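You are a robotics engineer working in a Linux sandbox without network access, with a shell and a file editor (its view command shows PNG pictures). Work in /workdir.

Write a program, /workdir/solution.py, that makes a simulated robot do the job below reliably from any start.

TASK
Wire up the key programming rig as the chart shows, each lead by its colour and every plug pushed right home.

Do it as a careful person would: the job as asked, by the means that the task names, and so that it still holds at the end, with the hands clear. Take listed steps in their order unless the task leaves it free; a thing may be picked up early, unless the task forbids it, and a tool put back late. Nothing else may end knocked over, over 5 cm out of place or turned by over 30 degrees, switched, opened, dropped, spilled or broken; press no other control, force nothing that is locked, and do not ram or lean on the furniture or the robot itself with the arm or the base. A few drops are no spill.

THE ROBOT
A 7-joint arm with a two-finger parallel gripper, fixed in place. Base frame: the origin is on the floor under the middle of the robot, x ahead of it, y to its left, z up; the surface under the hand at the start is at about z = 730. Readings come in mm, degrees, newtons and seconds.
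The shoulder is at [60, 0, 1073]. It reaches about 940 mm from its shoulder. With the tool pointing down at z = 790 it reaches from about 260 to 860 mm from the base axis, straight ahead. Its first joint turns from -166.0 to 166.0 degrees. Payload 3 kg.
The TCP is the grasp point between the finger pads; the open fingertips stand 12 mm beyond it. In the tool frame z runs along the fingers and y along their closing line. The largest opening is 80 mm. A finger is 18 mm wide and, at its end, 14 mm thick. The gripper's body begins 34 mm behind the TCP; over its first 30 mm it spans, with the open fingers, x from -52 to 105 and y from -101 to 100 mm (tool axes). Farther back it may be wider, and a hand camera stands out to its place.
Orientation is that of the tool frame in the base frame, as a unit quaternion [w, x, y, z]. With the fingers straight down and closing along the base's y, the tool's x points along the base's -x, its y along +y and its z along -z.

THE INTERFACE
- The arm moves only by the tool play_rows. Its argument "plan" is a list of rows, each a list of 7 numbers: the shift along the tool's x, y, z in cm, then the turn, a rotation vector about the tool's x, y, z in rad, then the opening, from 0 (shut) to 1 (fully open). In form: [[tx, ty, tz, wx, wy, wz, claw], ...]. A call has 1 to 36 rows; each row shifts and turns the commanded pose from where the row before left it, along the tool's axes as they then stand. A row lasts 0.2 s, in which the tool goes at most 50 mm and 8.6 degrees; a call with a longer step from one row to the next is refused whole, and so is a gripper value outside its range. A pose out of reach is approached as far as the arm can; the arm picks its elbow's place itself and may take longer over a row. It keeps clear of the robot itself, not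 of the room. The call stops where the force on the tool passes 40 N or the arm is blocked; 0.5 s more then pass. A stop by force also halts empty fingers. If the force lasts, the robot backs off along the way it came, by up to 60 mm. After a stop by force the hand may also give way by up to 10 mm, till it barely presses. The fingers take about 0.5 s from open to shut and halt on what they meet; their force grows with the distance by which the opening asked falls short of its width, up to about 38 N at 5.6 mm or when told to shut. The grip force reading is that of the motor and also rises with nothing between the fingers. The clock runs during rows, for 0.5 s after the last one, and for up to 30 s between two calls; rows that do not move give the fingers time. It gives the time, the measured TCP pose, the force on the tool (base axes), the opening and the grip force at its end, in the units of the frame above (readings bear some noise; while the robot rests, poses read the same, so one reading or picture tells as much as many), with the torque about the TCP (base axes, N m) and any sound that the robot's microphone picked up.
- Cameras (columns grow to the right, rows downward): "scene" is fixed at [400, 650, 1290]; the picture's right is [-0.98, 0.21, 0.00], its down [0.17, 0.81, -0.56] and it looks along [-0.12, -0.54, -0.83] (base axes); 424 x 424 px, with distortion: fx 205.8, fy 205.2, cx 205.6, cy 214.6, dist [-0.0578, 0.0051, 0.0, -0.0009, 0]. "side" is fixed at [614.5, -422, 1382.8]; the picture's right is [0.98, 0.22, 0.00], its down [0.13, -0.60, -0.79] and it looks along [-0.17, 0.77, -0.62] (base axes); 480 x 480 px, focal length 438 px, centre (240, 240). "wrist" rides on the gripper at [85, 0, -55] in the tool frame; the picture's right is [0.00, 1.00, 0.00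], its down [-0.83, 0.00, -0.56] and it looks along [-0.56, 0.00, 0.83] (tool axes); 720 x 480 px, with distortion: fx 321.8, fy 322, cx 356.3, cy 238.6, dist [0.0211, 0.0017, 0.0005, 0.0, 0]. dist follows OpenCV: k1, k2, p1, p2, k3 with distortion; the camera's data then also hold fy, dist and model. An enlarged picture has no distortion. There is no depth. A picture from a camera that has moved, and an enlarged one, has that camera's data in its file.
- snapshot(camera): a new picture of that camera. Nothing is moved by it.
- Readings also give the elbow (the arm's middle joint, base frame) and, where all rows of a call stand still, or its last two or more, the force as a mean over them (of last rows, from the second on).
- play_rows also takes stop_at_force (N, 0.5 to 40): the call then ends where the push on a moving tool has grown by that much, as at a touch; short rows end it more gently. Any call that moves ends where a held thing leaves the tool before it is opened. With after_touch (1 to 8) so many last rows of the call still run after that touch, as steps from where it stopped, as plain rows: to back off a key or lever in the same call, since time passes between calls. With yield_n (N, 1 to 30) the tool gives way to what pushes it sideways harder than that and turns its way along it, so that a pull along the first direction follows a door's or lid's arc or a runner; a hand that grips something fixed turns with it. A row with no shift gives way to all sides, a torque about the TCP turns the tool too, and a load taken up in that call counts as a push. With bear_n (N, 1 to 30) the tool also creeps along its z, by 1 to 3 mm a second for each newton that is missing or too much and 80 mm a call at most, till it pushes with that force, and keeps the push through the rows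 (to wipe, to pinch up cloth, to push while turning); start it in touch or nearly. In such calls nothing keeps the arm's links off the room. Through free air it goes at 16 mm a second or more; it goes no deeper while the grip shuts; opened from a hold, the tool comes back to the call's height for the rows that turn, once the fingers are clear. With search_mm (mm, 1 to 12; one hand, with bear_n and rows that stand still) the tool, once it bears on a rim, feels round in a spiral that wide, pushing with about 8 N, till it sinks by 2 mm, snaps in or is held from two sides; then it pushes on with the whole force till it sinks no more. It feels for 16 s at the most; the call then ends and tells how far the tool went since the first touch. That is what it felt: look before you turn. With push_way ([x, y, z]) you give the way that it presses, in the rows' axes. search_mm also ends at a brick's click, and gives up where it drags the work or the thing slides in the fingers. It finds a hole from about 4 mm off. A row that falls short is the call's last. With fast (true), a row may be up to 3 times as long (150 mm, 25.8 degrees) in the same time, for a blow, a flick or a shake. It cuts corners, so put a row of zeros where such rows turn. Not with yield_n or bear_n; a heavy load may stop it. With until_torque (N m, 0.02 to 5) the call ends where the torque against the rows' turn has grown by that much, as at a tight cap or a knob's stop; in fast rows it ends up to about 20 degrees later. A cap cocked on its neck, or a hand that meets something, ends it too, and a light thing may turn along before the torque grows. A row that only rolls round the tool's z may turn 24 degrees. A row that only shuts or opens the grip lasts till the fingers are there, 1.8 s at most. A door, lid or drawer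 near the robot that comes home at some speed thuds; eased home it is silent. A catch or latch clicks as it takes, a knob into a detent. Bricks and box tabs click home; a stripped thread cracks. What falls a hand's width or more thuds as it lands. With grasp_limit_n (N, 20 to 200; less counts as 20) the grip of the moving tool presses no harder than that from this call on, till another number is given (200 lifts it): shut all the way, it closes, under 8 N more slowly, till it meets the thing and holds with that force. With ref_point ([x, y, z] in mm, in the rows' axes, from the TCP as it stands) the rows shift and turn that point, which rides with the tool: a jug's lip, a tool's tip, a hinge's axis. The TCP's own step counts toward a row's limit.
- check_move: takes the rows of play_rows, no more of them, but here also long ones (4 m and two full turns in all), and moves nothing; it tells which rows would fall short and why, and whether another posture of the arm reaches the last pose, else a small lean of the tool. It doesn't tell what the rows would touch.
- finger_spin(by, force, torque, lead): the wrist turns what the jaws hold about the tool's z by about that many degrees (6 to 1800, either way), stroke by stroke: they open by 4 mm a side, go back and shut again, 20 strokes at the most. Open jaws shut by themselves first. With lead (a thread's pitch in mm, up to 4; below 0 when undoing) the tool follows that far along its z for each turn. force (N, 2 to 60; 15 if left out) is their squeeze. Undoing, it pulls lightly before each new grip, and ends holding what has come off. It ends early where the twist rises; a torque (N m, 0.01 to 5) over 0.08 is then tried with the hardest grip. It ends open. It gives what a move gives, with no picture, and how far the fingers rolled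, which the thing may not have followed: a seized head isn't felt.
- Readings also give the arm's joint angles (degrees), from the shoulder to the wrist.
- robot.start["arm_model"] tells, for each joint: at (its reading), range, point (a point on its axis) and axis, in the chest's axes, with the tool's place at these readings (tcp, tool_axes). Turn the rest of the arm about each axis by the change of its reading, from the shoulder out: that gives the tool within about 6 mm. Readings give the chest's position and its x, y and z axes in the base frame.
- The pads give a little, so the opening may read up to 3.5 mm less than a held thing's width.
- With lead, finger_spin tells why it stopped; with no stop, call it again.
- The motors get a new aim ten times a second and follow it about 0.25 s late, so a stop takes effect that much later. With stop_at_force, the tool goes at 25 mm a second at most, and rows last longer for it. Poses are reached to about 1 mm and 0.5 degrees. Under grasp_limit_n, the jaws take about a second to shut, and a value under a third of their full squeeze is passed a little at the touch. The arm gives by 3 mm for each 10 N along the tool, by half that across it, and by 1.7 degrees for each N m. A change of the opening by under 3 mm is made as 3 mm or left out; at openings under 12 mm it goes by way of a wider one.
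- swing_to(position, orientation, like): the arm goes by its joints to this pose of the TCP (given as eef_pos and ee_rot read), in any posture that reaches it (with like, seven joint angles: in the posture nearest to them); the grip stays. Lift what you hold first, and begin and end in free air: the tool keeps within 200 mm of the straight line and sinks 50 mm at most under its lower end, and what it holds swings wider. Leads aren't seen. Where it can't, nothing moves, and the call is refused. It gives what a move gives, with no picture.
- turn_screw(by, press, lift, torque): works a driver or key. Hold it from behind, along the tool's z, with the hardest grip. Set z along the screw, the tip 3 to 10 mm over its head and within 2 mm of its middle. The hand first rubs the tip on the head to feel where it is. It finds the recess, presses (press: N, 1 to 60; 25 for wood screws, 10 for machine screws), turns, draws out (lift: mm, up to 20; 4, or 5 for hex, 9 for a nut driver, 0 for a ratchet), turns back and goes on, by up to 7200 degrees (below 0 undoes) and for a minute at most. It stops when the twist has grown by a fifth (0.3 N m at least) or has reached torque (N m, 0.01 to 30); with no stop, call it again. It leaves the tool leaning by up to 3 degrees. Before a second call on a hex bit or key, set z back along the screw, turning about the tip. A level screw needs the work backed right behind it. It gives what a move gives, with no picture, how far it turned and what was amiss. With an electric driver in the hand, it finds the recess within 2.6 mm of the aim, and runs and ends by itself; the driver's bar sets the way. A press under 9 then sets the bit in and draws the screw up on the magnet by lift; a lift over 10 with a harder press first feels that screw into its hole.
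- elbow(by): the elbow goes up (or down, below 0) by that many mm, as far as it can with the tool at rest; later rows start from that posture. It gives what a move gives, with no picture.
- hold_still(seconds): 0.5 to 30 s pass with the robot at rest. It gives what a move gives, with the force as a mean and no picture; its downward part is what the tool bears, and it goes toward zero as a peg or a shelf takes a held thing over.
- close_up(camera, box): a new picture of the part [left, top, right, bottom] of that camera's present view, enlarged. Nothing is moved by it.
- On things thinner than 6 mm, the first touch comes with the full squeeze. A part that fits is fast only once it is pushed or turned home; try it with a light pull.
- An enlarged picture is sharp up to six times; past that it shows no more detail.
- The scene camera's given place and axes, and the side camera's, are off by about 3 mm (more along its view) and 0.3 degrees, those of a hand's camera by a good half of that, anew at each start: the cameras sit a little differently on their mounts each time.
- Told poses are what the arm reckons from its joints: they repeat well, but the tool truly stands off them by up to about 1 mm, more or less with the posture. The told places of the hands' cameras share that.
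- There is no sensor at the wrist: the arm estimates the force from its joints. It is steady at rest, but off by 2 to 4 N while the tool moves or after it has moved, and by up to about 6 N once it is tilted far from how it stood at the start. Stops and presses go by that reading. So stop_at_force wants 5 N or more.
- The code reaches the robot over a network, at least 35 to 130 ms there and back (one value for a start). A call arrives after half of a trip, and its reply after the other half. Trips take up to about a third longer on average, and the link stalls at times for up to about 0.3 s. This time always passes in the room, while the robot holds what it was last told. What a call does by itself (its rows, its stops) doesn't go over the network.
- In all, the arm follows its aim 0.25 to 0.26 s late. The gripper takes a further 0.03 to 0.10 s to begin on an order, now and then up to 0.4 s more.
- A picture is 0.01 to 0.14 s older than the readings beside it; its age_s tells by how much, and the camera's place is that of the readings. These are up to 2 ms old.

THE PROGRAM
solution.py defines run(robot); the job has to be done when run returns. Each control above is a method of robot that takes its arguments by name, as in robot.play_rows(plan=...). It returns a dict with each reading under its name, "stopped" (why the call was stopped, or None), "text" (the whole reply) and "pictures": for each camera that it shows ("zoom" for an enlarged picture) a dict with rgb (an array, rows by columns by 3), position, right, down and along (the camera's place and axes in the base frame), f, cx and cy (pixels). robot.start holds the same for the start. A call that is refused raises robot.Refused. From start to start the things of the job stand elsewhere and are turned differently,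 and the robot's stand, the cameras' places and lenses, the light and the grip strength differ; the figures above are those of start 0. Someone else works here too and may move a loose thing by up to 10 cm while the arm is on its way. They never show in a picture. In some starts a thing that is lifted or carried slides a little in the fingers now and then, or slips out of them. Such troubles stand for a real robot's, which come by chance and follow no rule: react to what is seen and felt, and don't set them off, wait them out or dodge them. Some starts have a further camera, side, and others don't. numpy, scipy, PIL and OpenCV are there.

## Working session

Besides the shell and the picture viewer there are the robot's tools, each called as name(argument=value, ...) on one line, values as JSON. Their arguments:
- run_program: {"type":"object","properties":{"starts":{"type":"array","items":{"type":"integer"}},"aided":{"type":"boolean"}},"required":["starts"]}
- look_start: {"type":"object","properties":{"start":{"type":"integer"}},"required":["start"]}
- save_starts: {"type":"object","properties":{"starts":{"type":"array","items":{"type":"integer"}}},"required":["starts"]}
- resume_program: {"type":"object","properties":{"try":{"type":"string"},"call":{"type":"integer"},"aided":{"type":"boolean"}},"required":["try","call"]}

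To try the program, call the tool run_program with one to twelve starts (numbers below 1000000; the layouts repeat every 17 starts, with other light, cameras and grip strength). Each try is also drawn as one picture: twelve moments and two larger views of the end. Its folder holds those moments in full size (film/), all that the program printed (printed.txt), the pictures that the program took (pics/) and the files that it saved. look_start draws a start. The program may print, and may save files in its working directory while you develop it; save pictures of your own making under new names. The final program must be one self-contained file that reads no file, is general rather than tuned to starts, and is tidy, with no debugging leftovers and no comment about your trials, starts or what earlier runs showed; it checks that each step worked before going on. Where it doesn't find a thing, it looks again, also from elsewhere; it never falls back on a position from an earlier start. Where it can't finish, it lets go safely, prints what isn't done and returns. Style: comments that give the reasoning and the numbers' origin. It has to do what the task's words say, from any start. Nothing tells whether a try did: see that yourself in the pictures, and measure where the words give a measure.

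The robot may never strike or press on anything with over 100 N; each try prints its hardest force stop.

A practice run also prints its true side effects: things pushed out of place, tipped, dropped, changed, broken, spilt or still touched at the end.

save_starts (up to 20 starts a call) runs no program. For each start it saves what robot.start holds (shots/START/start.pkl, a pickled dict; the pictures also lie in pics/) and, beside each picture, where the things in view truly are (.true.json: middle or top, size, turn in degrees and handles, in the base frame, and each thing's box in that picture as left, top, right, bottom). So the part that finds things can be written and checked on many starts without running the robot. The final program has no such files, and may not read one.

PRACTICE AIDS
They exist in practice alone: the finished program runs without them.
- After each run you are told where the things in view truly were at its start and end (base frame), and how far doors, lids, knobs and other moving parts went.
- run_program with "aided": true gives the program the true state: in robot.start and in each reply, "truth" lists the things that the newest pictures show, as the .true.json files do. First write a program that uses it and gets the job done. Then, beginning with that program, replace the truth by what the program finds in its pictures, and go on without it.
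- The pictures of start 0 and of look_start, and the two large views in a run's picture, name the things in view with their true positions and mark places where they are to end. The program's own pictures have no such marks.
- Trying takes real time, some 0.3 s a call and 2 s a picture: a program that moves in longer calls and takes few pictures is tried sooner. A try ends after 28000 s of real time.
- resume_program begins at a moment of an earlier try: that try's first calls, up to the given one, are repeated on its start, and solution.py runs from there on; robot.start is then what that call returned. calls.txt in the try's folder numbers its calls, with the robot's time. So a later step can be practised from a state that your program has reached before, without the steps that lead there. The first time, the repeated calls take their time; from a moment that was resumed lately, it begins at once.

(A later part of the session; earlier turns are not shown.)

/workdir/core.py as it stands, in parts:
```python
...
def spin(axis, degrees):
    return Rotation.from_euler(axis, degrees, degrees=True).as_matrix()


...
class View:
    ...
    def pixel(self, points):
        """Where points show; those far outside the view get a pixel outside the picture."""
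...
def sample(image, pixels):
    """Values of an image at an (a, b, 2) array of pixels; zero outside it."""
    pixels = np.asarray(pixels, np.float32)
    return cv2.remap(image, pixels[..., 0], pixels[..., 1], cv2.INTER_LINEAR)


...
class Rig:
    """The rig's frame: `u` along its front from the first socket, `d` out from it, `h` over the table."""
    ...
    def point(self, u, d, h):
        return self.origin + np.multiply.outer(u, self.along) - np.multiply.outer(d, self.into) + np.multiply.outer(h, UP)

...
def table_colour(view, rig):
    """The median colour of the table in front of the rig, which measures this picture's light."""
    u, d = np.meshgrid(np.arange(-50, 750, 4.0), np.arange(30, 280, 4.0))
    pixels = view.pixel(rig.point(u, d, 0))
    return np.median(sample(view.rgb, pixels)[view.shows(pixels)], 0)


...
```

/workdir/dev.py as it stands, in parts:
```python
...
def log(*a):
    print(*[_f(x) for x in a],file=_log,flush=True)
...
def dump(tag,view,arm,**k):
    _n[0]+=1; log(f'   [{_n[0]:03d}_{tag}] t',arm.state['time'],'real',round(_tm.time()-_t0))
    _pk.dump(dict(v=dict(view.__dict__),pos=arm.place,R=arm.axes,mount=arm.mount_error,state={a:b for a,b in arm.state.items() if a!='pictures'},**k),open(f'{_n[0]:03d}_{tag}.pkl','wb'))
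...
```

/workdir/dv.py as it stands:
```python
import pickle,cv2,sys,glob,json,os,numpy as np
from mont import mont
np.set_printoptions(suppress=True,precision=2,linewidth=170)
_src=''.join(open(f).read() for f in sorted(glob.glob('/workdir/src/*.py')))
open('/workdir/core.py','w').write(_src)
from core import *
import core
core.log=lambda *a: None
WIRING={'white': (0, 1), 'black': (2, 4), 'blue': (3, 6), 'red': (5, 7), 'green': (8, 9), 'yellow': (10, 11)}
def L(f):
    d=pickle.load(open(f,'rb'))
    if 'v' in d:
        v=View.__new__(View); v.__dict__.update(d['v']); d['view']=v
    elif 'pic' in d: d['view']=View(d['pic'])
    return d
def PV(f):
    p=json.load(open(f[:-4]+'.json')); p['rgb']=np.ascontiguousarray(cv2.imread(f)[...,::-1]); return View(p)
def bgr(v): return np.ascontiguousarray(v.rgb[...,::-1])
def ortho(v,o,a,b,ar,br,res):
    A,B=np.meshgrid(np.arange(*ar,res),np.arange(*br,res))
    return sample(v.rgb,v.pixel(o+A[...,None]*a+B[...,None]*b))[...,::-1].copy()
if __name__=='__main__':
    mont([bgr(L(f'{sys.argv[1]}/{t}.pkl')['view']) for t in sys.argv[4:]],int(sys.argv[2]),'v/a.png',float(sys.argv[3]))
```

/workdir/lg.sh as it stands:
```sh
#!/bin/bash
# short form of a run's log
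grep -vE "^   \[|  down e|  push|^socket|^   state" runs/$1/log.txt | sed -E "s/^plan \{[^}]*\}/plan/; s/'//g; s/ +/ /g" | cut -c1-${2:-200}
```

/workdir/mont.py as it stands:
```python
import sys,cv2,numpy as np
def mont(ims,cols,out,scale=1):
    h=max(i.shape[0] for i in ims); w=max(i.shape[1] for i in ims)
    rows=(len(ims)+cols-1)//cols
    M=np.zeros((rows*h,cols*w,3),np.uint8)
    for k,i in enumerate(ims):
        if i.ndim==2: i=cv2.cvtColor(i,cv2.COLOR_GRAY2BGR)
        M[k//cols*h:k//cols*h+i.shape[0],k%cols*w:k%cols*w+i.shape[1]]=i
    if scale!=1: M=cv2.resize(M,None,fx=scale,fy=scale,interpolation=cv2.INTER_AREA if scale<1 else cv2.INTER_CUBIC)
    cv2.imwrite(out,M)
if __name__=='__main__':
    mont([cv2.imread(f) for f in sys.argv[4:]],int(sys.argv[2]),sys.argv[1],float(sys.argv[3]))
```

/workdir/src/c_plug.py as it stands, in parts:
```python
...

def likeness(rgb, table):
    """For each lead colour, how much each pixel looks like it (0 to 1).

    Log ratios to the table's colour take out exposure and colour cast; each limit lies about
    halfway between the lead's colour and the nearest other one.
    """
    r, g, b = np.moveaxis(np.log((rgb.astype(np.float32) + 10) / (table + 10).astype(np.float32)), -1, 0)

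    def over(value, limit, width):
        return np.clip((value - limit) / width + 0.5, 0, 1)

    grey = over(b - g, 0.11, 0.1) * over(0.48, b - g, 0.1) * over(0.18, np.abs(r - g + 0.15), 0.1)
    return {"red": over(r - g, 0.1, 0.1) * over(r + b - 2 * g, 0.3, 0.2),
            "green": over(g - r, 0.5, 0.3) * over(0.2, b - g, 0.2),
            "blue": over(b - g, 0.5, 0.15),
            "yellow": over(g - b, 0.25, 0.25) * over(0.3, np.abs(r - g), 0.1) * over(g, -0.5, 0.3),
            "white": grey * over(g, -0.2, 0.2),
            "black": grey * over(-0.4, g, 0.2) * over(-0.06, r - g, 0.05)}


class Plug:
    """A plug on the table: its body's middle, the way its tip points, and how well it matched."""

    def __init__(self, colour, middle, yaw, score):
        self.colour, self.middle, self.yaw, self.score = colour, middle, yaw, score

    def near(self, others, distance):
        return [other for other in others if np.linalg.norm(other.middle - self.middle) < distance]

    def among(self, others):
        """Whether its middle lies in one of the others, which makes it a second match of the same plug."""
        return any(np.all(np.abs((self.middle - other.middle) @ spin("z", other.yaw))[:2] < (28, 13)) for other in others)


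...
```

run_program(starts=[1,2,4,5,8,9,11,12], aided=true)

```text
start 1: the program ran to its end; ended at 697 s after 461 calls; force stops 0; side effects: none; picture: runs/025_start1/film.png
truly, at the start (base frame, mm): green lead middle [261.0, 394.0, 734.0]; green plug middle [331.0, 472.0, 737.0], turned -56.0 degrees; green plug middle [360.0, 429.0, 737.0], turned -56.0 degrees; black lead middle [321.0, 298.0, 734.0]; black plug middle [374.0, 376.0, 737.0], turned -50.0 degrees; black plug middle [407.0, 337.0, 737.0], turned -50.0 degrees; white lead middle [387.0, 207.0, 734.0]; white plug middle [437.0, 287.0, 737.0], turned -48.0 degrees; white plug middle [472.0, 248.0, 737.0], turned -48.0 degrees; yellow lead middle [515.0, 212.0, 734.0]; yellow plug middle [529.0, 297.0, 737.0], turned -76.0 degrees; yellow plug middle [541.0, 246.0, 737.0], turned -76.0 degrees; blue lead middle [528.0, 158.0, 734.0]; blue plug middle [604.0, 219.0, 738.0], turned -66.0 degrees; blue plug middle [625.0, 171.0, 737.0], turned -66.0 degrees; red lead middle [625.0, -39.0, 734.0]
truly, at the end (base frame, mm): green lead middle [612.0, 160.0, 752.0]; green plug middle [660.0, 249.0, 772.0], turned -45.0 degrees; green plug middle [702.0, 208.0, 772.0], turned -45.0 degrees; black lead middle [426.0, 344.0, 758.0]; black plug middle [454.0, 441.0, 772.0], turned -45.0 degrees; black plug middle [524.0, 371.0, 772.0], turned -45.0 degrees; white lead middle [338.0, 434.0, 752.0]; white plug middle [374.0, 520.0, 772.0], turned -45.0 degrees; white plug middle [424.0, 470.0, 772.0], turned -45.0 degrees; yellow lead middle [754.0, 82.0, 753.0]; yellow plug middle [726.0, 172.0, 772.0], turned -45.0 degrees; yellow plug middle [776.0, 122.0, 772.0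], turned -45.0 degrees; blue lead middle [523.0, 313.0, 771.0]; blue plug middle [595.0, 303.0, 772.0], turned 135.0 degrees; blue plug middle [485.0, 412.0, 772.0], turned 137.0 degrees; red lead middle [527.0, 245.0, 752.0]
the blue plug had to be turned over

start 2: the program ran to its end; ended at 609 s after 441 calls; force stops 0; side effects: none; picture: runs/025_start2/film.png
truly, at the start (base frame, mm): green lead middle [124.0, 455.0, 733.0]; green plug middle [195.0, 533.0, 737.0], turned -58.0 degrees; green plug middle [223.0, 489.0, 737.0], turned -58.0 degrees; black lead middle [245.0, 370.0, 734.0]; black plug middle [307.0, 441.0, 737.0], turned -57.0 degrees; black plug middle [335.0, 398.0, 737.0], turned -57.0 degrees; white lead middle [315.0, 258.0, 735.0]; white plug middle [351.0, 346.0, 737.0], turned -39.0 degrees; white plug middle [392.0, 313.0, 737.0], turned -38.0 degrees; yellow lead middle [383.0, 253.0, 734.0]; yellow plug middle [462.0, 309.0, 737.0], turned -70.0 degrees; yellow plug middle [480.0, 260.0, 737.0], turned -70.0 degrees; blue lead middle [446.0, 151.0, 734.0]; blue plug middle [514.0, 220.0, 737.0], turned -60.0 degrees; blue plug middle [540.0, 176.0, 737.0], turned -60.0 degrees; red lead middle [469.0, 1.0, 733.0]
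truly, at the end (base frame, mm): green lead middle [503.0, 198.0, 754.0]; green plug middle [554.0, 285.0, 772.0], turned -45.0 degrees; green plug middle [596.0, 243.0, 772.0], turned 121.0 degrees; black lead middle [321.0, 379.0, 755.0]; black plug middle [348.0, 476.0, 772.0], turned -45.0 degrees; black plug middle [418.0, 406.0, 772.0], turned -45.0 degrees; white lead middle [232.0, 469.0, 752.0]; white plug middle [269.0, 555.0, 772.0], turned -45.0 degrees; white plug middle [318.0, 505.0, 772.0], turned -45.0 degrees; yellow lead middle [581.0, 119.0, 752.0]; yellow plug middle [620.0, 207.0, 772.0], turned -45.0 degrees; yellow plug middle [670.0, 157.0, 772.0], turned -45.0 degrees; blue lead middle [374.0, 334.0, 757.0]; blue plug middle [379.0, 447.0, 772.0], turned -45.0 degrees; blue plug middle [489.0, 338.0, 772.0], turned -45.0 degrees; red lead middle [421.0, 280.0, 754.0]

start 4: the program ran to its end; ended at 730 s after 494 calls; force stops 0; side effects: none; picture: runs/025_start4/film.png
truly, at the start (base frame, mm): green lead middle [284.0, 321.0, 735.0]; green plug middle [322.0, 419.0, 737.0], turned -36.0 degrees; green plug middle [364.0, 388.0, 738.0], turned -35.0 degrees; black lead middle [357.0, 304.0, 734.0]; black plug middle [433.0, 361.0, 737.0], turned -69.0 degrees; black plug middle [452.0, 313.0, 737.0], turned -69.0 degrees; white lead middle [434.0, 208.0, 734.0]; white plug middle [497.0, 278.0, 737.0], turned -58.0 degrees; white plug middle [525.0, 234.0, 737.0], turned -58.0 degrees; yellow lead middle [500.0, 144.0, 734.0]; yellow plug middle [579.0, 201.0, 737.0], turned -69.0 degrees; yellow plug middle [597.0, 152.0, 738.0], turned -70.0 degrees; blue lead middle [593.0, 135.0, 734.0]; blue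 plug middle [668.0, 195.0, 737.0], turned -66.0 degrees; blue plug middle [689.0, 148.0, 737.0], turned -66.0 degrees; red lead middle [645.0, 29.0, 734.0]
truly, at the end (base frame, mm): green lead middle [644.0, 127.0, 754.0]; green plug middle [695.0, 214.0, 772.0], turned -45.0 degrees; green plug middle [737.0, 172.0, 772.0], turned 80.0 degrees; black lead middle [462.0, 309.0, 755.0]; black plug middle [489.0, 405.0, 772.0], turned -45.0 degrees; black plug middle [559.0, 336.0, 772.0], turned -45.0 degrees; white lead middle [374.0, 398.0, 752.0]; white plug middle [410.0, 484.0, 772.0], turned -45.0 degrees; white plug middle [460.0, 435.0, 772.0], turned -45.0 degrees; yellow lead middle [723.0, 48.0, 752.0]; yellow plug middle [761.0, 137.0, 772.0], turned -45.0 degrees; yellow plug middle [811.0, 87.0, 772.0], turned -45.0 degrees; blue lead middle [513.0, 267.0, 758.0]; blue plug middle [521.0, 377.0, 772.0], turned -45.0 degrees; blue plug middle [630.0, 267.0, 772.0], turned -45.0 degrees; red lead middle [562.0, 210.0, 753.0]
the blue plug sits too far askew in the fingers

start 5: the program ran to its end; ended at 668 s after 445 calls; force stops 0; side effects: none; picture: runs/025_start5/film.png
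truly, at the start (base frame, mm): green lead middle [313.0, 496.0, 733.0]; green plug middle [397.0, 561.0, 737.0], turned -69.0 degrees; green plug middle [415.0, 512.0, 737.0], turned -69.0 degrees; black lead middle [433.0, 355.0, 734.0]; black plug middle [434.0, 450.0, 737.0], turned -17.0 degrees; black plug middle [484.0, 435.0, 737.0], turned -17.0 degrees; white lead middle [502.0, 306.0, 734.0]; white plug middle [554.0, 386.0, 737.0], turned -49.0 degrees; white plug middle [588.0, 346.0, 737.0], turned -49.0 degrees; yellow lead middle [543.0, 217.0, 734.0]; yellow plug middle [593.0, 299.0, 737.0], turned -46.0 degrees; yellow plug middle [630.0, 263.0, 737.0], turned -48.0 degrees; blue lead middle [568.0, 142.0, 734.0]; blue plug middle [653.0, 189.0, 737.0], turned -78.0 degrees; blue plug middle [664.0, 138.0, 737.0], turned -76.0 degrees; red lead middle [700.0, 102.0, 734.0]
truly, at the end (base frame, mm): green lead middle [685.0, 228.0, 751.0]; green plug middle [731.0, 320.0, 772.0], turned -45.0 degrees; green plug middle [772.0, 278.0, 772.0], turned -45.0 degrees; black lead middle [499.0, 415.0, 753.0]; black plug middle [525.0, 511.0, 772.0], turned -45.0 degrees; black plug middle [594.0, 442.0, 772.0], turned -45.0 degrees; white lead middle [409.0, 504.0, 752.0]; white plug middle [446.0, 590.0, 772.0], turned -45.0 degrees; white plug middle [495.0, 541.0, 772.0], turned -45.0 degrees; yellow lead middle [758.0, 154.0, 752.0]; yellow plug middle [797.0, 243.0, 772.0], turned -45.0 degrees; yellow plug middle [847.0, 193.0, 772.0], turned -45.0 degrees; blue lead middle [551.0, 369.0, 756.0]; blue plug middle [556.0, 483.0, 772.0], turned -45.0 degrees; blue plug middle [665.0, 373.0, 772.0], turned -45.0 degrees; red lead middle [597.0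, 316.0, 754.0]

start 8: the program ran to its end; ended at 632 s after 439 calls; force stops 0; side effects: none; picture: runs/025_start8/film.png
truly, at the start (base frame, mm): green lead middle [220.0, 426.0, 734.0]; green plug middle [262.0, 522.0, 737.0], turned -38.0 degrees; green plug middle [303.0, 490.0, 737.0], turned -38.0 degrees; black lead middle [353.0, 343.0, 734.0]; black plug middle [376.0, 435.0, 737.0], turned -30.0 degrees; black plug middle [421.0, 409.0, 737.0], turned -30.0 degrees; white lead middle [400.0, 263.0, 734.0]; white plug middle [449.0, 344.0, 737.0], turned -47.0 degrees; white plug middle [484.0, 306.0, 737.0], turned -47.0 degrees; yellow lead middle [455.0, 133.0, 734.0]; yellow plug middle [455.0, 230.0, 737.0], turned -15.0 degrees; yellow plug middle [505.0, 217.0, 737.0], turned -17.0 degrees; blue lead middle [539.0, 148.0, 734.0]; blue plug middle [607.0, 217.0, 737.0], turned -60.0 degrees; blue plug middle [633.0, 172.0, 737.0], turned -60.0 degrees; red lead middle [589.0, 54.0, 734.0]
truly, at the end (base frame, mm): green lead middle [577.0, 195.0, 752.0]; green plug middle [625.0, 285.0, 772.0], turned -45.0 degrees; green plug middle [666.0, 243.0, 772.0], turned -45.0 degrees; black lead middle [392.0, 379.0, 756.0]; black plug middle [419.0, 476.0, 772.0], turned -45.0 degrees; black plug middle [488.0, 406.0, 772.0], turned -45.0 degrees; white lead middle [303.0, 469.0, 752.0]; white plug middle [339.0, 555.0, 772.0], turned -45.0 degrees; white plug middle [389.0, 505.0, 772.0], turned -45.0 degrees; yellow lead middle [652.0, 119.0, 752.0]; yellow plug middle [690.0, 207.0, 772.0], turned -45.0 degrees; yellow plug middle [741.0, 157.0, 772.0], turned -45.0 degrees; blue lead middle [444.0, 333.0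, 759.0]; blue plug middle [450.0, 447.0, 772.0], turned -45.0 degrees; blue plug middle [559.0, 338.0, 772.0], turned -46.0 degrees; red lead middle [491.0, 280.0, 756.0]

start 9: the program crashed; ended at 480 s after 351 calls; force stops 0; side effects: none; picture: runs/025_start9/film.png
truly, at the start (base frame, mm): green lead middle [224.0, 469.0, 734.0]; green plug middle [282.0, 556.0, 737.0], turned -48.0 degrees; green plug middle [316.0, 517.0, 737.0], turned -48.0 degrees; black lead middle [346.0, 400.0, 733.0]; black plug middle [360.0, 483.0, 737.0], turned -9.0 degrees; black plug middle [411.0, 474.0, 737.0], turned -9.0 degrees; white lead middle [346.0, 328.0, 734.0]; white plug middle [414.0, 394.0, 737.0], turned -62.0 degrees; white plug middle [438.0, 348.0, 737.0], turned -62.0 degrees; yellow lead middle [463.0, 239.0, 734.0]; yellow plug middle [502.0, 329.0, 737.0], turned -39.0 degrees; yellow plug middle [543.0, 296.0, 737.0], turned -39.0 degrees; blue lead middle [534.0, 205.0, 734.0]; blue plug middle [594.0, 281.0, 737.0], turned -54.0 degrees; blue plug middle [625.0, 239.0, 737.0], turned -54.0 degrees; red lead middle [601.0, 131.0, 734.0]
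truly, at the end (base frame, mm): green lead middle [576.0, 266.0, 752.0]; green plug middle [625.0, 355.0, 772.0], turned -45.0 degrees; green plug middle [666.0, 314.0, 772.0], turned -45.0 degrees; black lead middle [394.0, 413.0, 746.0]; black plug middle [368.0, 499.0, 737.0], turned 15.0 degrees; black plug middle [488.0, 477.0, 772.0], turned -45.0 degrees; white lead middle [303.0, 540.0, 752.0]; white plug middle [339.0, 626.0, 772.0], turned -45.0 degrees; white plug middle [389.0, 576.0, 772.0], turned -45.0 degrees; yellow lead middle [463.0, 239.0, 734.0]; yellow plug middle [502.0, 329.0, 737.0], turned -39.0 degrees; yellow plug middle [543.0, 296.0, 737.0], turned -39.0 degrees; blue lead middle [458.0, 267.0, 735.0]; blue plug middle [496.0, 358.0, 737.0], turned -35.0 degrees; blue plug middle [539.0, 319.0, 737.0], turned -41.0 degrees; red lead middle [603.0, 129.0, 734.0]
the yellow plug is no longer where it was
the yellow plug is no longer where it was
the yellow plug is no longer where it was
the yellow plug is no longer where it was
the yellow plug is no longer where it was
the yellow plug is no longer where it was
the yellow plug is no longer where it was
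the yellow plug is no longer where it was
the yellow plug is no longer where it was
the yellow plug is no longer where it was
the yellow plug is no longer where it was
the yellow plug is no longer where it was
there is no room for the fingers at the black lead
there is no room for the fingers at the black lead
not done: socket 3 from the left lacks its black plug
not done: socket 4 from the left lacks its blue plug
not done: socket 7 from the left lacks its blue plug
not done: socket 6 from the left lacks its red plug
not done: socket 8 from the left lacks its red plug
not done: socket 11 from the left lacks its yellow plug
not done: socket 12 from the left lacks its yellow plug
Traceback (most recent call last):
  File "solution.py", line 1391, in run
    job.work()
    ~~~~~~~~^^
  File "solution.py", line 1355, in work
    assert sum(self.troubles.values()) < 14  # DEV
           ^^^^^^^^^^^^^^^^^^^^^^^^^^^^^^^^
AssertionError

start 11: the program ran to its end; ended at 642 s after 446 calls; force stops 0; side effects: none; picture: runs/025_start11/film.png
truly, at the start (base frame, mm): green lead middle [317.0, 457.0, 734.0]; green plug middle [351.0, 556.0, 737.0], turned -33.0 degrees; green plug middle [394.0, 528.0, 737.0], turned -33.0 degrees; black lead middle [353.0, 336.0, 734.0]; black plug middle [361.0, 430.0, 737.0], turned -21.0 degrees; black plug middle [410.0, 411.0, 737.0], turned -21.0 degrees; white lead middle [427.0, 286.0, 734.0]; white plug middle [471.0, 370.0, 737.0], turned -44.0 degrees; white plug middle [508.0, 334.0, 737.0], turned -44.0 degrees; yellow lead middle [504.0, 246.0, 734.0]; yellow plug middle [564.0, 323.0, 737.0], turned -53.0 degrees; yellow plug middle [595.0, 281.0, 737.0], turned -53.0 degrees; blue lead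 middle [461.0, 146.0, 733.0]; blue plug middle [505.0, 232.0, 737.0], turned -42.0 degrees; blue plug middle [544.0, 197.0, 737.0], turned -42.0 degrees; red lead middle [664.0, 63.0, 734.0]
truly, at the end (base frame, mm): green lead middle [611.0, 231.0, 752.0]; green plug middle [660.0, 320.0, 772.0], turned -45.0 degrees; green plug middle [702.0, 278.0, 772.0], turned -45.0 degrees; black lead middle [428.0, 415.0, 752.0]; black plug middle [454.0, 511.0, 772.0], turned -45.0 degrees; black plug middle [524.0, 442.0, 772.0], turned -45.0 degrees; white lead middle [338.0, 504.0, 752.0]; white plug middle [375.0, 590.0, 772.0], turned -45.0 degrees; white plug middle [424.0, 541.0, 772.0], turned -45.0 degrees; yellow lead middle [688.0, 154.0, 752.0]; yellow plug middle [726.0, 243.0, 772.0], turned -45.0 degrees; yellow plug middle [776.0, 193.0, 772.0], turned -45.0 degrees; blue lead middle [480.0, 371.0, 754.0]; blue plug middle [485.0, 483.0, 772.0], turned -45.0 degrees; blue plug middle [595.0, 373.0, 772.0], turned -45.0 degrees; red lead middle [531.0, 313.0, 753.0]
the fingers did not get hold of the red plug
the red plug had to be pulled into the open

start 12: the program ran to its end; ended at 605 s after 439 calls; force stops 0; side effects: none; picture: runs/025_start12/film.png
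truly, at the start (base frame, mm): green lead middle [238.0, 324.0, 734.0]; green plug middle [319.0, 390.0, 737.0], turned -65.0 degrees; green plug middle [341.0, 343.0, 737.0], turned -65.0 degrees; black lead middle [397.0, 238.0, 734.0]; black plug middle [409.0, 332.0, 737.0], turned -23.0 degrees; black plug middle [457.0, 311.0, 737.0], turned -23.0 degrees; white lead middle [417.0, 141.0, 734.0]; white plug middle [443.0, 231.0, 737.0], turned -32.0 degrees; white plug middle [487.0, 204.0, 737.0], turned -32.0 degrees; yellow lead middle [491.0, 82.0, 734.0]; yellow plug middle [533.0, 170.0, 737.0], turned -41.0 degrees; yellow plug middle [572.0, 136.0, 737.0], turned -41.0 degrees; blue lead middle [569.0, 32.0, 734.0]; blue plug middle [622.0, 112.0, 737.0], turned -49.0 degrees; blue plug middle [656.0, 73.0, 737.0], turned -49.0 degrees; red lead middle [643.0, -30.0, 734.0]
truly, at the end (base frame, mm): green lead middle [607.0, 94.0, 754.0]; green plug middle [660.0, 179.0, 772.0], turned -45.0 degrees; green plug middle [702.0, 137.0, 772.0], turned 57.0 degrees; black lead middle [427.0, 273.0, 755.0]; black plug middle [454.0, 370.0, 772.0], turned -45.0 degrees; black plug middle [524.0, 300.0, 772.0], turned -45.0 degrees; white lead middle [338.0, 363.0, 751.0]; white plug middle [375.0, 449.0, 772.0], turned -45.0 degrees; white plug middle [424.0, 400.0, 772.0], turned -45.0 degrees; yellow lead middle [688.0, 12.0, 752.0]; yellow plug middle [726.0, 101.0, 772.0], turned -45.0 degrees; yellow plug middle [776.0, 51.0, 772.0], turned -45.0 degrees; blue lead middle [480.0, 228.0, 757.0]; blue plug middle [485.0, 341.0, 772.0], turned -45.0 degrees; blue plug middle [595.0, 232.0, 772.0], turned -45.0 degrees; red lead middle [527.0, 174.0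, 754.0]
```

```bash
cd /workdir; for s in 1 2 4 5 8 9 11 12; do echo $s $(grep END runs/025_start$s/log.txt | sed "s/'//g"); done; ./lg.sh 025_start9 170 | grep -vE "swing e|resync|^held|truth|seated" | head -24
```

```text
1 END [0, 1, 2, 3, 4, 5, 6, 7, 8, 9, 10, 11] {white: 0, blue: 1, black: 0, red: 0, yellow: 0, green: 0} []
2 END [0, 1, 2, 3, 4, 5, 6, 7, 8, 9, 10, 11] {white: 0, blue: 0, black: 0, red: 0, yellow: 0, green: 0} []
4 END [0, 1, 2, 3, 4, 5, 6, 7, 8, 9, 10, 11] {white: 0, blue: 1, black: 0, red: 0, yellow: 0, green: 0} []
5 END [0, 1, 2, 3, 4, 5, 6, 7, 8, 9, 10, 11] {white: 0, blue: 0, black: 0, red: 0, yellow: 0, green: 0} []
8 END [0, 1, 2, 3, 4, 5, 6, 7, 8, 9, 10, 11] {white: 0, blue: 0, black: 0, red: 0, yellow: 0, green: 0} []
9 END [0, 1, 4, 8, 9] {white: 0, blue: 0, black: 2, red: 0, yellow: 12, green: 0} []
11 END [0, 1, 2, 3, 4, 5, 6, 7, 8, 9, 10, 11] {white: 0, blue: 0, black: 0, red: 2, yellow: 0, green: 0} []
12 END [0, 1, 2, 3, 4, 5, 6, 7, 8, 9, 10, 11] {white: 0, blue: 0, black: 0, red: 0, yellow: 0, green: 0} []
guess [330. 610. 730.] 48 0.63
rig [351.2 636.3 730.5] 45.14 True [-0.7 1.3 2.4] last 715
chart [[whi whi bla blu bla red blu red gre gre yel yel, 60], [, 0]]
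plan 66.68 [[yellow, 660.0], [blue, 335.0], [green, None], [white, None], [black, None], [blue, None], [red, None], [yellow, None]]
ends yellow first 0 goal 635.0 landing 697.0
TROUBLE the yellow plug is no longer where it was
plan 66.68 [[yellow, 660.0], [blue, 335.0], [green, None], [white, None], [black, None], [blue, None], [red, None], [yellow, None]]
ends yellow first 0 goal 635.0 landing 697.0
TROUBLE the yellow plug is no longer where it was
plan 66.7 [[yellow, 660.0], [blue, 335.0], [green, None], [white, None], [black, None], [blue, None], [red, None], [yellow, None]]
ends yellow first 0 goal 635.0 landing 697.0
TROUBLE the yellow plug is no longer where it was
plan 66.7 [[yellow, 660.0], [blue, 335.0], [green, None], [white, None], [black, None], [blue, None], [red, None], [yellow, None]]
ends yellow first 0 goal 635.0 landing 697.0
TROUBLE the yellow plug is no longer where it was
plan 66.7 [[yellow, 660.0], [blue, 335.0], [green, None], [white, None], [black, None], [blue, None], [red, None], [yellow, None]]
ends yellow first 0 goal 635.0 landing 697.0
TROUBLE the yellow plug is no longer where it was
plan 66.72 [[yellow, 660.0], [blue, 335.0], [green, None], [white, None], [black, None], [blue, None], [red, None], [yellow, None]]
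ends yellow first 0 goal 635.0 landing 697.0
TROUBLE the yellow plug is no longer where it was
plan 66.7 [[yellow, 660.0], [blue, 335.0], [green, None], [white, None], [black, None], [blue, None], [red, None], [yellow, None]]
ends yellow first 0 goal 635.0 landing 697.0
TROUBLE the yellow plug is no longer where it was
```

```bash
cd /workdir && ls runs/025_start9/*.pkl | head -20 | xargs -n1 basename | tr '\n' ' '; cat > t32.py <<'E'
from seq import *
fs=sorted(glob.glob('runs/025_start9/*.pkl'))
near=[f for f in fs if 'near' in f]; over=[f for f in fs if 'over' in f]
import re
lines=open('runs/025_start9/log.txt').read().split('\n')
i=[k for k,l in enumerate(lines) if l.startswith('TROUBLE')][0]
tags=[m.group(1) for l in lines[:i] for m in [re.search(r'\[(\d+_\w+)\]',l)] if m][-3:]
print(tags)
ims=[bgr(L(f'runs/025_start9/{t}.pkl')['view']) for t in tags]+[bgr(L(near[-1])['view'])]
mont(ims,2,'v/a.png',1)
E
python3 t32.py
```

```text
001_chart.pkl 002_over.pkl 003_over.pkl 004_over.pkl 005_near.pkl 006_over.pkl 007_over.pkl 008_over.pkl 009_near.pkl 010_over.pkl 011_over.pkl 012_over.pkl 013_near.pkl 014_over.pkl 015_over.pkl 016_over.pkl 017_near.pkl 018_over.pkl 019_over.pkl 020_over.pkl ['003_over', '004_over', '005_near']
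```

View /workdir/v/a.png

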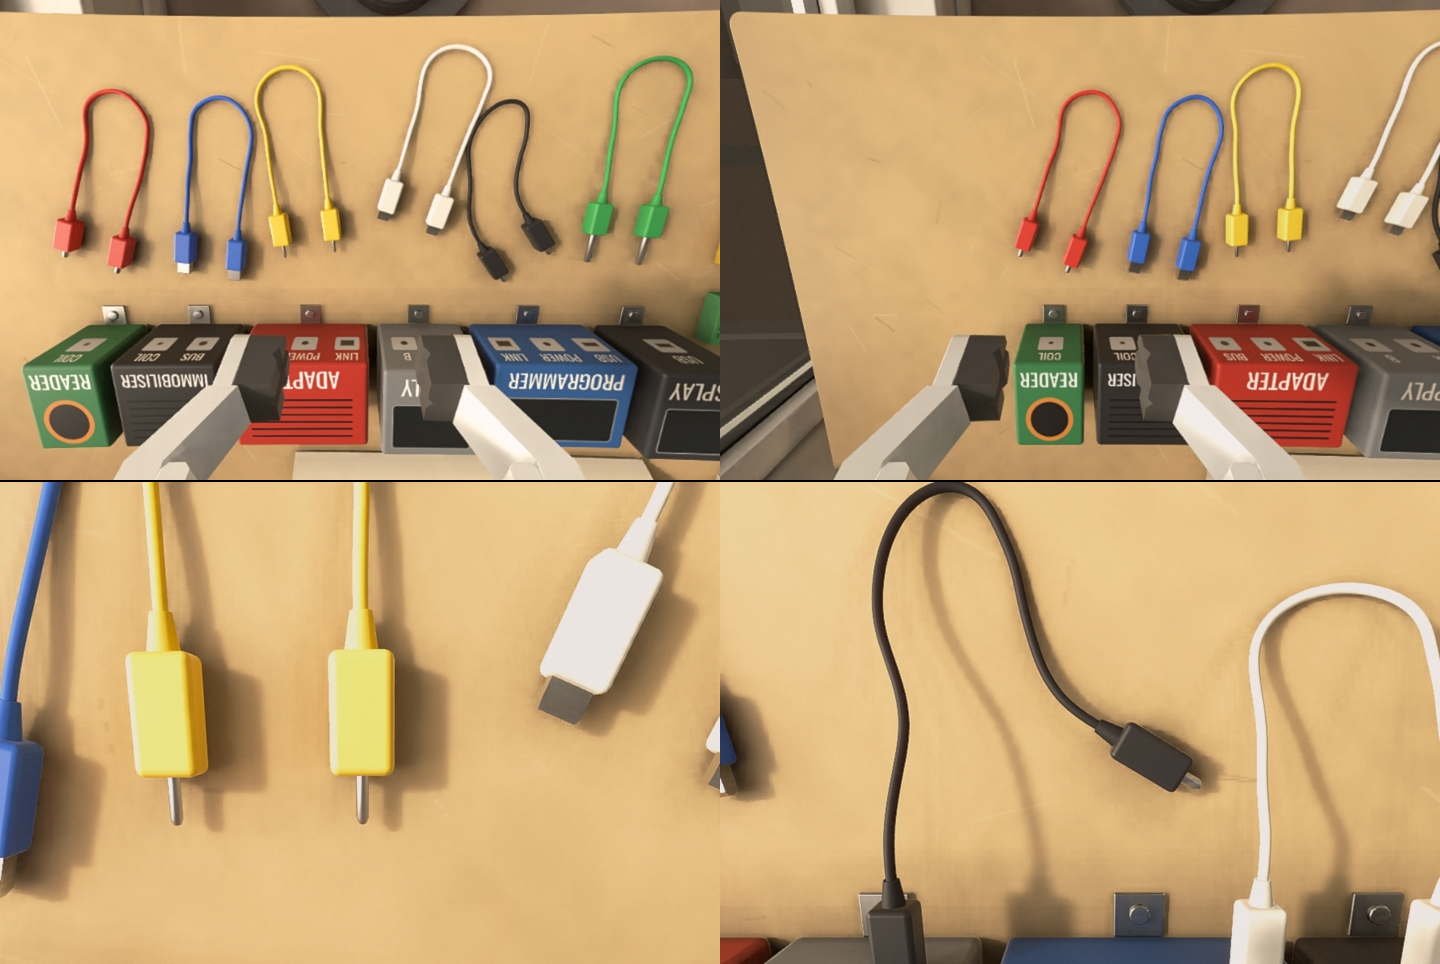

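```bash
cd /workdir && cat > t33.py <<'E'
from dv import *
def st(f,pts):
    d=L(f); v=d['view']; rig=Rig(d['rig']['origin'],d['rig']['yaw']); t=table_colour(v,rig); print(f,'table',t)
    im=cv2.GaussianBlur(v.rgb,(0,0),1.5)
    for n,(x,y) in pts.items():
        c=im[y,x].astype(float); r,g,b=np.log((c+10)/(t+10)); print('  ',n,c,'g %.2f r-g %.2f b-g %.2f'%(g,r-g,b-g))
fs=sorted(glob.glob('runs/025_start9/*near.pkl'))
st(fs[0],dict(yel=(360,230),yel2=(165,230),yelcord=(360,60),white=(600,140),blue=(15,300),shade=(420,250),shade2=(400,250)))
st(fs[-1],dict(blk=(430,275),blk2=(175,450),cord=(170,330),white=(540,450),shade=(320,420),shade2=(450,310)))
E
python3 t33.py; ls shots | tr '\n' ' '; ls runs | wc -l; ls runs/*/*near.pkl | wc -l
```

```text
runs/025_start9/005_near.pkl table [228. 188. 127.]
   yel [235. 227. 122.] g 0.18 r-g -0.15 b-g -0.22
   yel2 [235. 229. 134.] g 0.19 r-g -0.16 b-g -0.14
   yelcord [236. 223. 128.] g 0.16 r-g -0.13 b-g -0.16
   white [235. 229. 225.] g 0.19 r-g -0.16 b-g 0.35
   blue [ 53.  71. 111.] g -0.89 r-g -0.44 b-g 0.77
   shade [122.  94.  61.] g -0.64 r-g 0.05 b-g -0.01
   shade2 [91. 66. 38.] g -0.96 r-g 0.10 b-g -0.09
runs/025_start9/103_near.pkl table [229. 190. 131.]
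   blk [66. 59. 53.] g -1.06 r-g -0.08 b-g 0.26
   blk2 [76. 70. 63.] g -0.92 r-g -0.11 b-g 0.26
   cord [67. 53. 47.] g -1.16 r-g 0.02 b-g 0.25
   white [224. 207. 182.] g 0.08 r-g -0.10 b-g 0.23
   shade [131. 105.  73.] g -0.55 r-g 0.03 b-g 0.02
   shade2 [156. 126.  88.] g -0.39 r-g 0.02 b-g 0.02
0 1 10 11 12 13 14 15 16 17 18 19 2 20 21 22 23 24 25 26 27 28 29 3 30 31 32 33 34 35 36 4 5 6 7 8 9 53
435
```

```bash
cd /workdir && cat > t34.py <<'E'
from dv import *
import re
from collections import defaultdict
S=defaultdict(list); T={}
for run in sorted(glob.glob('runs/0[12]*')):
    if not os.path.exists(run+'/log.txt'): continue
    st=int(run.split('start')[1]); last=None
    for l in open(run+'/log.txt'):
        m=re.search(r'\[(\d+_near)\]',l)
        if m: last=m.group(1)
        m=re.match(r'pick (\w+) \[\s*(\S+)\s+(\S+)\s+\S+\] (\S+) (\S+) cost',l)
        if m and last:
            d=L(f'{run}/{last}.pkl'); v=d['view']; rig=Rig(d['rig']['origin'],d['rig']['yaw']); t=table_colour(v,rig); T[st]=t
            mid=rig.point(float(m[2]),float(m[3]),7.6); A=spin('z',rig.yaw+float(m[4]))
            def f(pts): 
                c=sample(v.rgb,v.pixel(mid+np.array([pts],float)@A.T))[0].astype(float); r,g,b=np.log((c+10)/(t+10)).T
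                return np.c_[g,r-g,b-g]
            top=np.median(f([[x,y,7.6] for x in range(-12,13,4) for y in (-4,0,4)]),0)
            cord=np.median(f([[x,0,0] for x in range(-38,-30)]),0)
            ring=f([[x,y,-7.6] for x in range(-14,15,2) for y in (-16,-14,-12.5,12.5,14,16)]); ring=ring[np.argsort(ring[:,0])[:12]]
            S[m[1],st].append(np.r_[top,cord,np.median(ring,0),float(m[5])])
pickle.dump((S,T),open('cols.pkl','wb'))
for st in sorted(T):
    print(st,T[st].astype(int),'| shade',np.median([x[6:9] for (c,s),xs in S.items() if s==st for x in xs],0),*[f'| {c[:3]} {np.median(S[c,st],0)[:3]}'+(f' cord {np.median(S[c,st],0)[3:6]}' if c=="black" else '') for c in ('yellow','black','white') if S[c,st]])
E
python3 t34.py | sed -E 's/ +/ /g; s/\[ /[/g'
```

```text
1 [245 211 156] | shade [-0.57 0. 0. ] | yel [0.19 -0.09 -0.59] | bla [-0.76 -0.12 0.26] cord [-0.94 -0.12 0.27] | whi [0.29 -0.14 0.26]
2 [254 242 196] | shade [-0.81 0.02 -0. ] | yel [0.19 -0.08 -0.52] | bla [-0.85 -0.1 0.26] cord [-0.84 -0.1 0.25] | whi [0.31 -0.1 0.23]
3 [216 195 147] | shade [-0.65 0.04 -0.02] | yel [0.18 -0.07 -0.51] | bla [-0.85 -0.11 0.27] cord [-0.72 -0.12 0.27] | whi [0.27 -0.1 0.25]
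4 [199 178 133] | shade [-0.59 0. 0.01] | yel [0.2 -0.05 -0.5 ] | bla [-0.77 -0.13 0.26] cord [-1.07 -0.12 0.25] | whi [0.37 -0.14 0.21]
5 [221 198 155] | shade [-0.61 0.01 0.01] | yel [0.17 -0.04 -0.55] | bla [-0.78 -0.11 0.26] cord [-0.86 -0.11 0.25] | whi [0.35 -0.14 0.22]
6 [255 254 214] | shade [-0.78 0.04 -0.01] | yel [0.16 -0.1 -0.41] | bla [-0.79 -0.07 0.22] cord [-0.71 -0.07 0.21] | whi [0.21 -0.1 0.21]
7 [238 200 143] | shade [-0.61 0.03 -0. ] | yel [0.17 -0.12 -0.41] | bla [-0.89 -0.1 0.27] cord [-0.82 -0.1 0.26] | whi [0.26 -0.17 0.28]
8 [231 197 146] | shade [-0.75 0.02 -0.03] | yel [0.18 -0.05 -0.66] | bla [-0.8 -0.12 0.26] cord [-1.11 -0.11 0.25] | whi [0.37 -0.15 0.2 ]
9 [232 192 131] | shade [-0.85 0.02 -0. ] | bla [-0.98 -0.1 0.28] cord [-0.83 -0.09 0.28] | whi [0.3 -0.17 0.29]
10 [196 164 123] | shade [-0.52 0. 0. ] | yel [0.22 -0.05 -0.65] | bla [-0.88 -0.13 0.26] cord [-0.9 -0.13 0.26] | whi [0.36 -0.16 0.25]
11 [245 203 146] | shade [-0.4 0.01 0.01] | yel [0.18 -0.13 -0.34] | bla [-0.79 -0.1 0.26] cord [-0.8 -0.1 0.27] | whi [0.34 -0.19 0.24]
12 [250 224 178] | shade [-0.93 0.04 -0.01] | yel [0.17 -0.07 -0.48] | bla [-0.79 -0.09 0.23] cord [-0.68 -0.09 0.23] | whi [0.2 -0.11 0.25]
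```

```bash
cd /workdir && python3 - <<'E'
p='src/c_plug.py'; s=open(p).read()
old=s[s.index('    grey = over(b - g'):s.index('class Plug:')]
new='''    grey = over(b - g, 0.11, 0.1) * over(0.48, b - g, 0.1) * over(0.18, np.abs(r - g + 0.15), 0.1)
    # Glare bleaches yellow, but leaves it lighter than the table and richer in green.
    bleached = over(g, 0.07, 0.08) * over(2 * g - r - b, 0.17, 0.14)
    return {"red": over(r - g, 0.1, 0.1) * over(r + b - 2 * g, 0.3, 0.2),
            "green": over(g - r, 0.5, 0.3) * over(0.2, b - g, 0.2),
            "blue": over(b - g, 0.5, 0.15),
            "yellow": np.maximum(over(g - b, 0.25, 0.25) * over(g, -0.5, 0.3), bleached) * over(0.3, np.abs(r - g), 0.1),
            "white": grey * over(g, -0.2, 0.2),
            "black": grey * over(-0.4, g, 0.2)}


'''
open('old_like.txt','w').write(s[s.index('def likeness'):s.index('class Plug:')])
open(p,'w').write(s.replace(old,new))
E
cat > t35.py <<'E'
from dv import *
new=core.likeness; ns=dict(np=np); exec(open('old_like.txt').read(),ns); old=ns['likeness']
COL={'yellow':(0,255,255),'black':(90,90,90),'white':(255,255,255),'red':(0,0,255),'green':(0,200,0),'blue':(255,80,0)}
def paint(v,rig,f):
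    l=f(cv2.GaussianBlur(v.rgb,(0,0),.7),table_colour(v,rig)); im=np.zeros(v.rgb.shape)+(60,20,40)
    for c in COL: im=im*(1-l[c][...,None])+l[c][...,None]*np.array(COL[c])
    return im.astype(np.uint8)
ims=[]
for f in sys.argv[1:]:
    d=L(f); v=d['view']; rig=Rig(d['rig']['origin'],d['rig']['yaw']); ims+=[bgr(v),paint(v,rig,old),paint(v,rig,new)]
mont(ims,3,'v/a.png',.7)
E
python3 t35.py runs/025_start9/005_near.pkl $(ls runs/025_start9/*over.pkl | tail -4 | head -1) $(ls runs/017_start6/*over.pkl | sed -n 2p)  $(ls runs/025_start4/*over.pkl | sed -n 14p)
```

```text
(no output)
```

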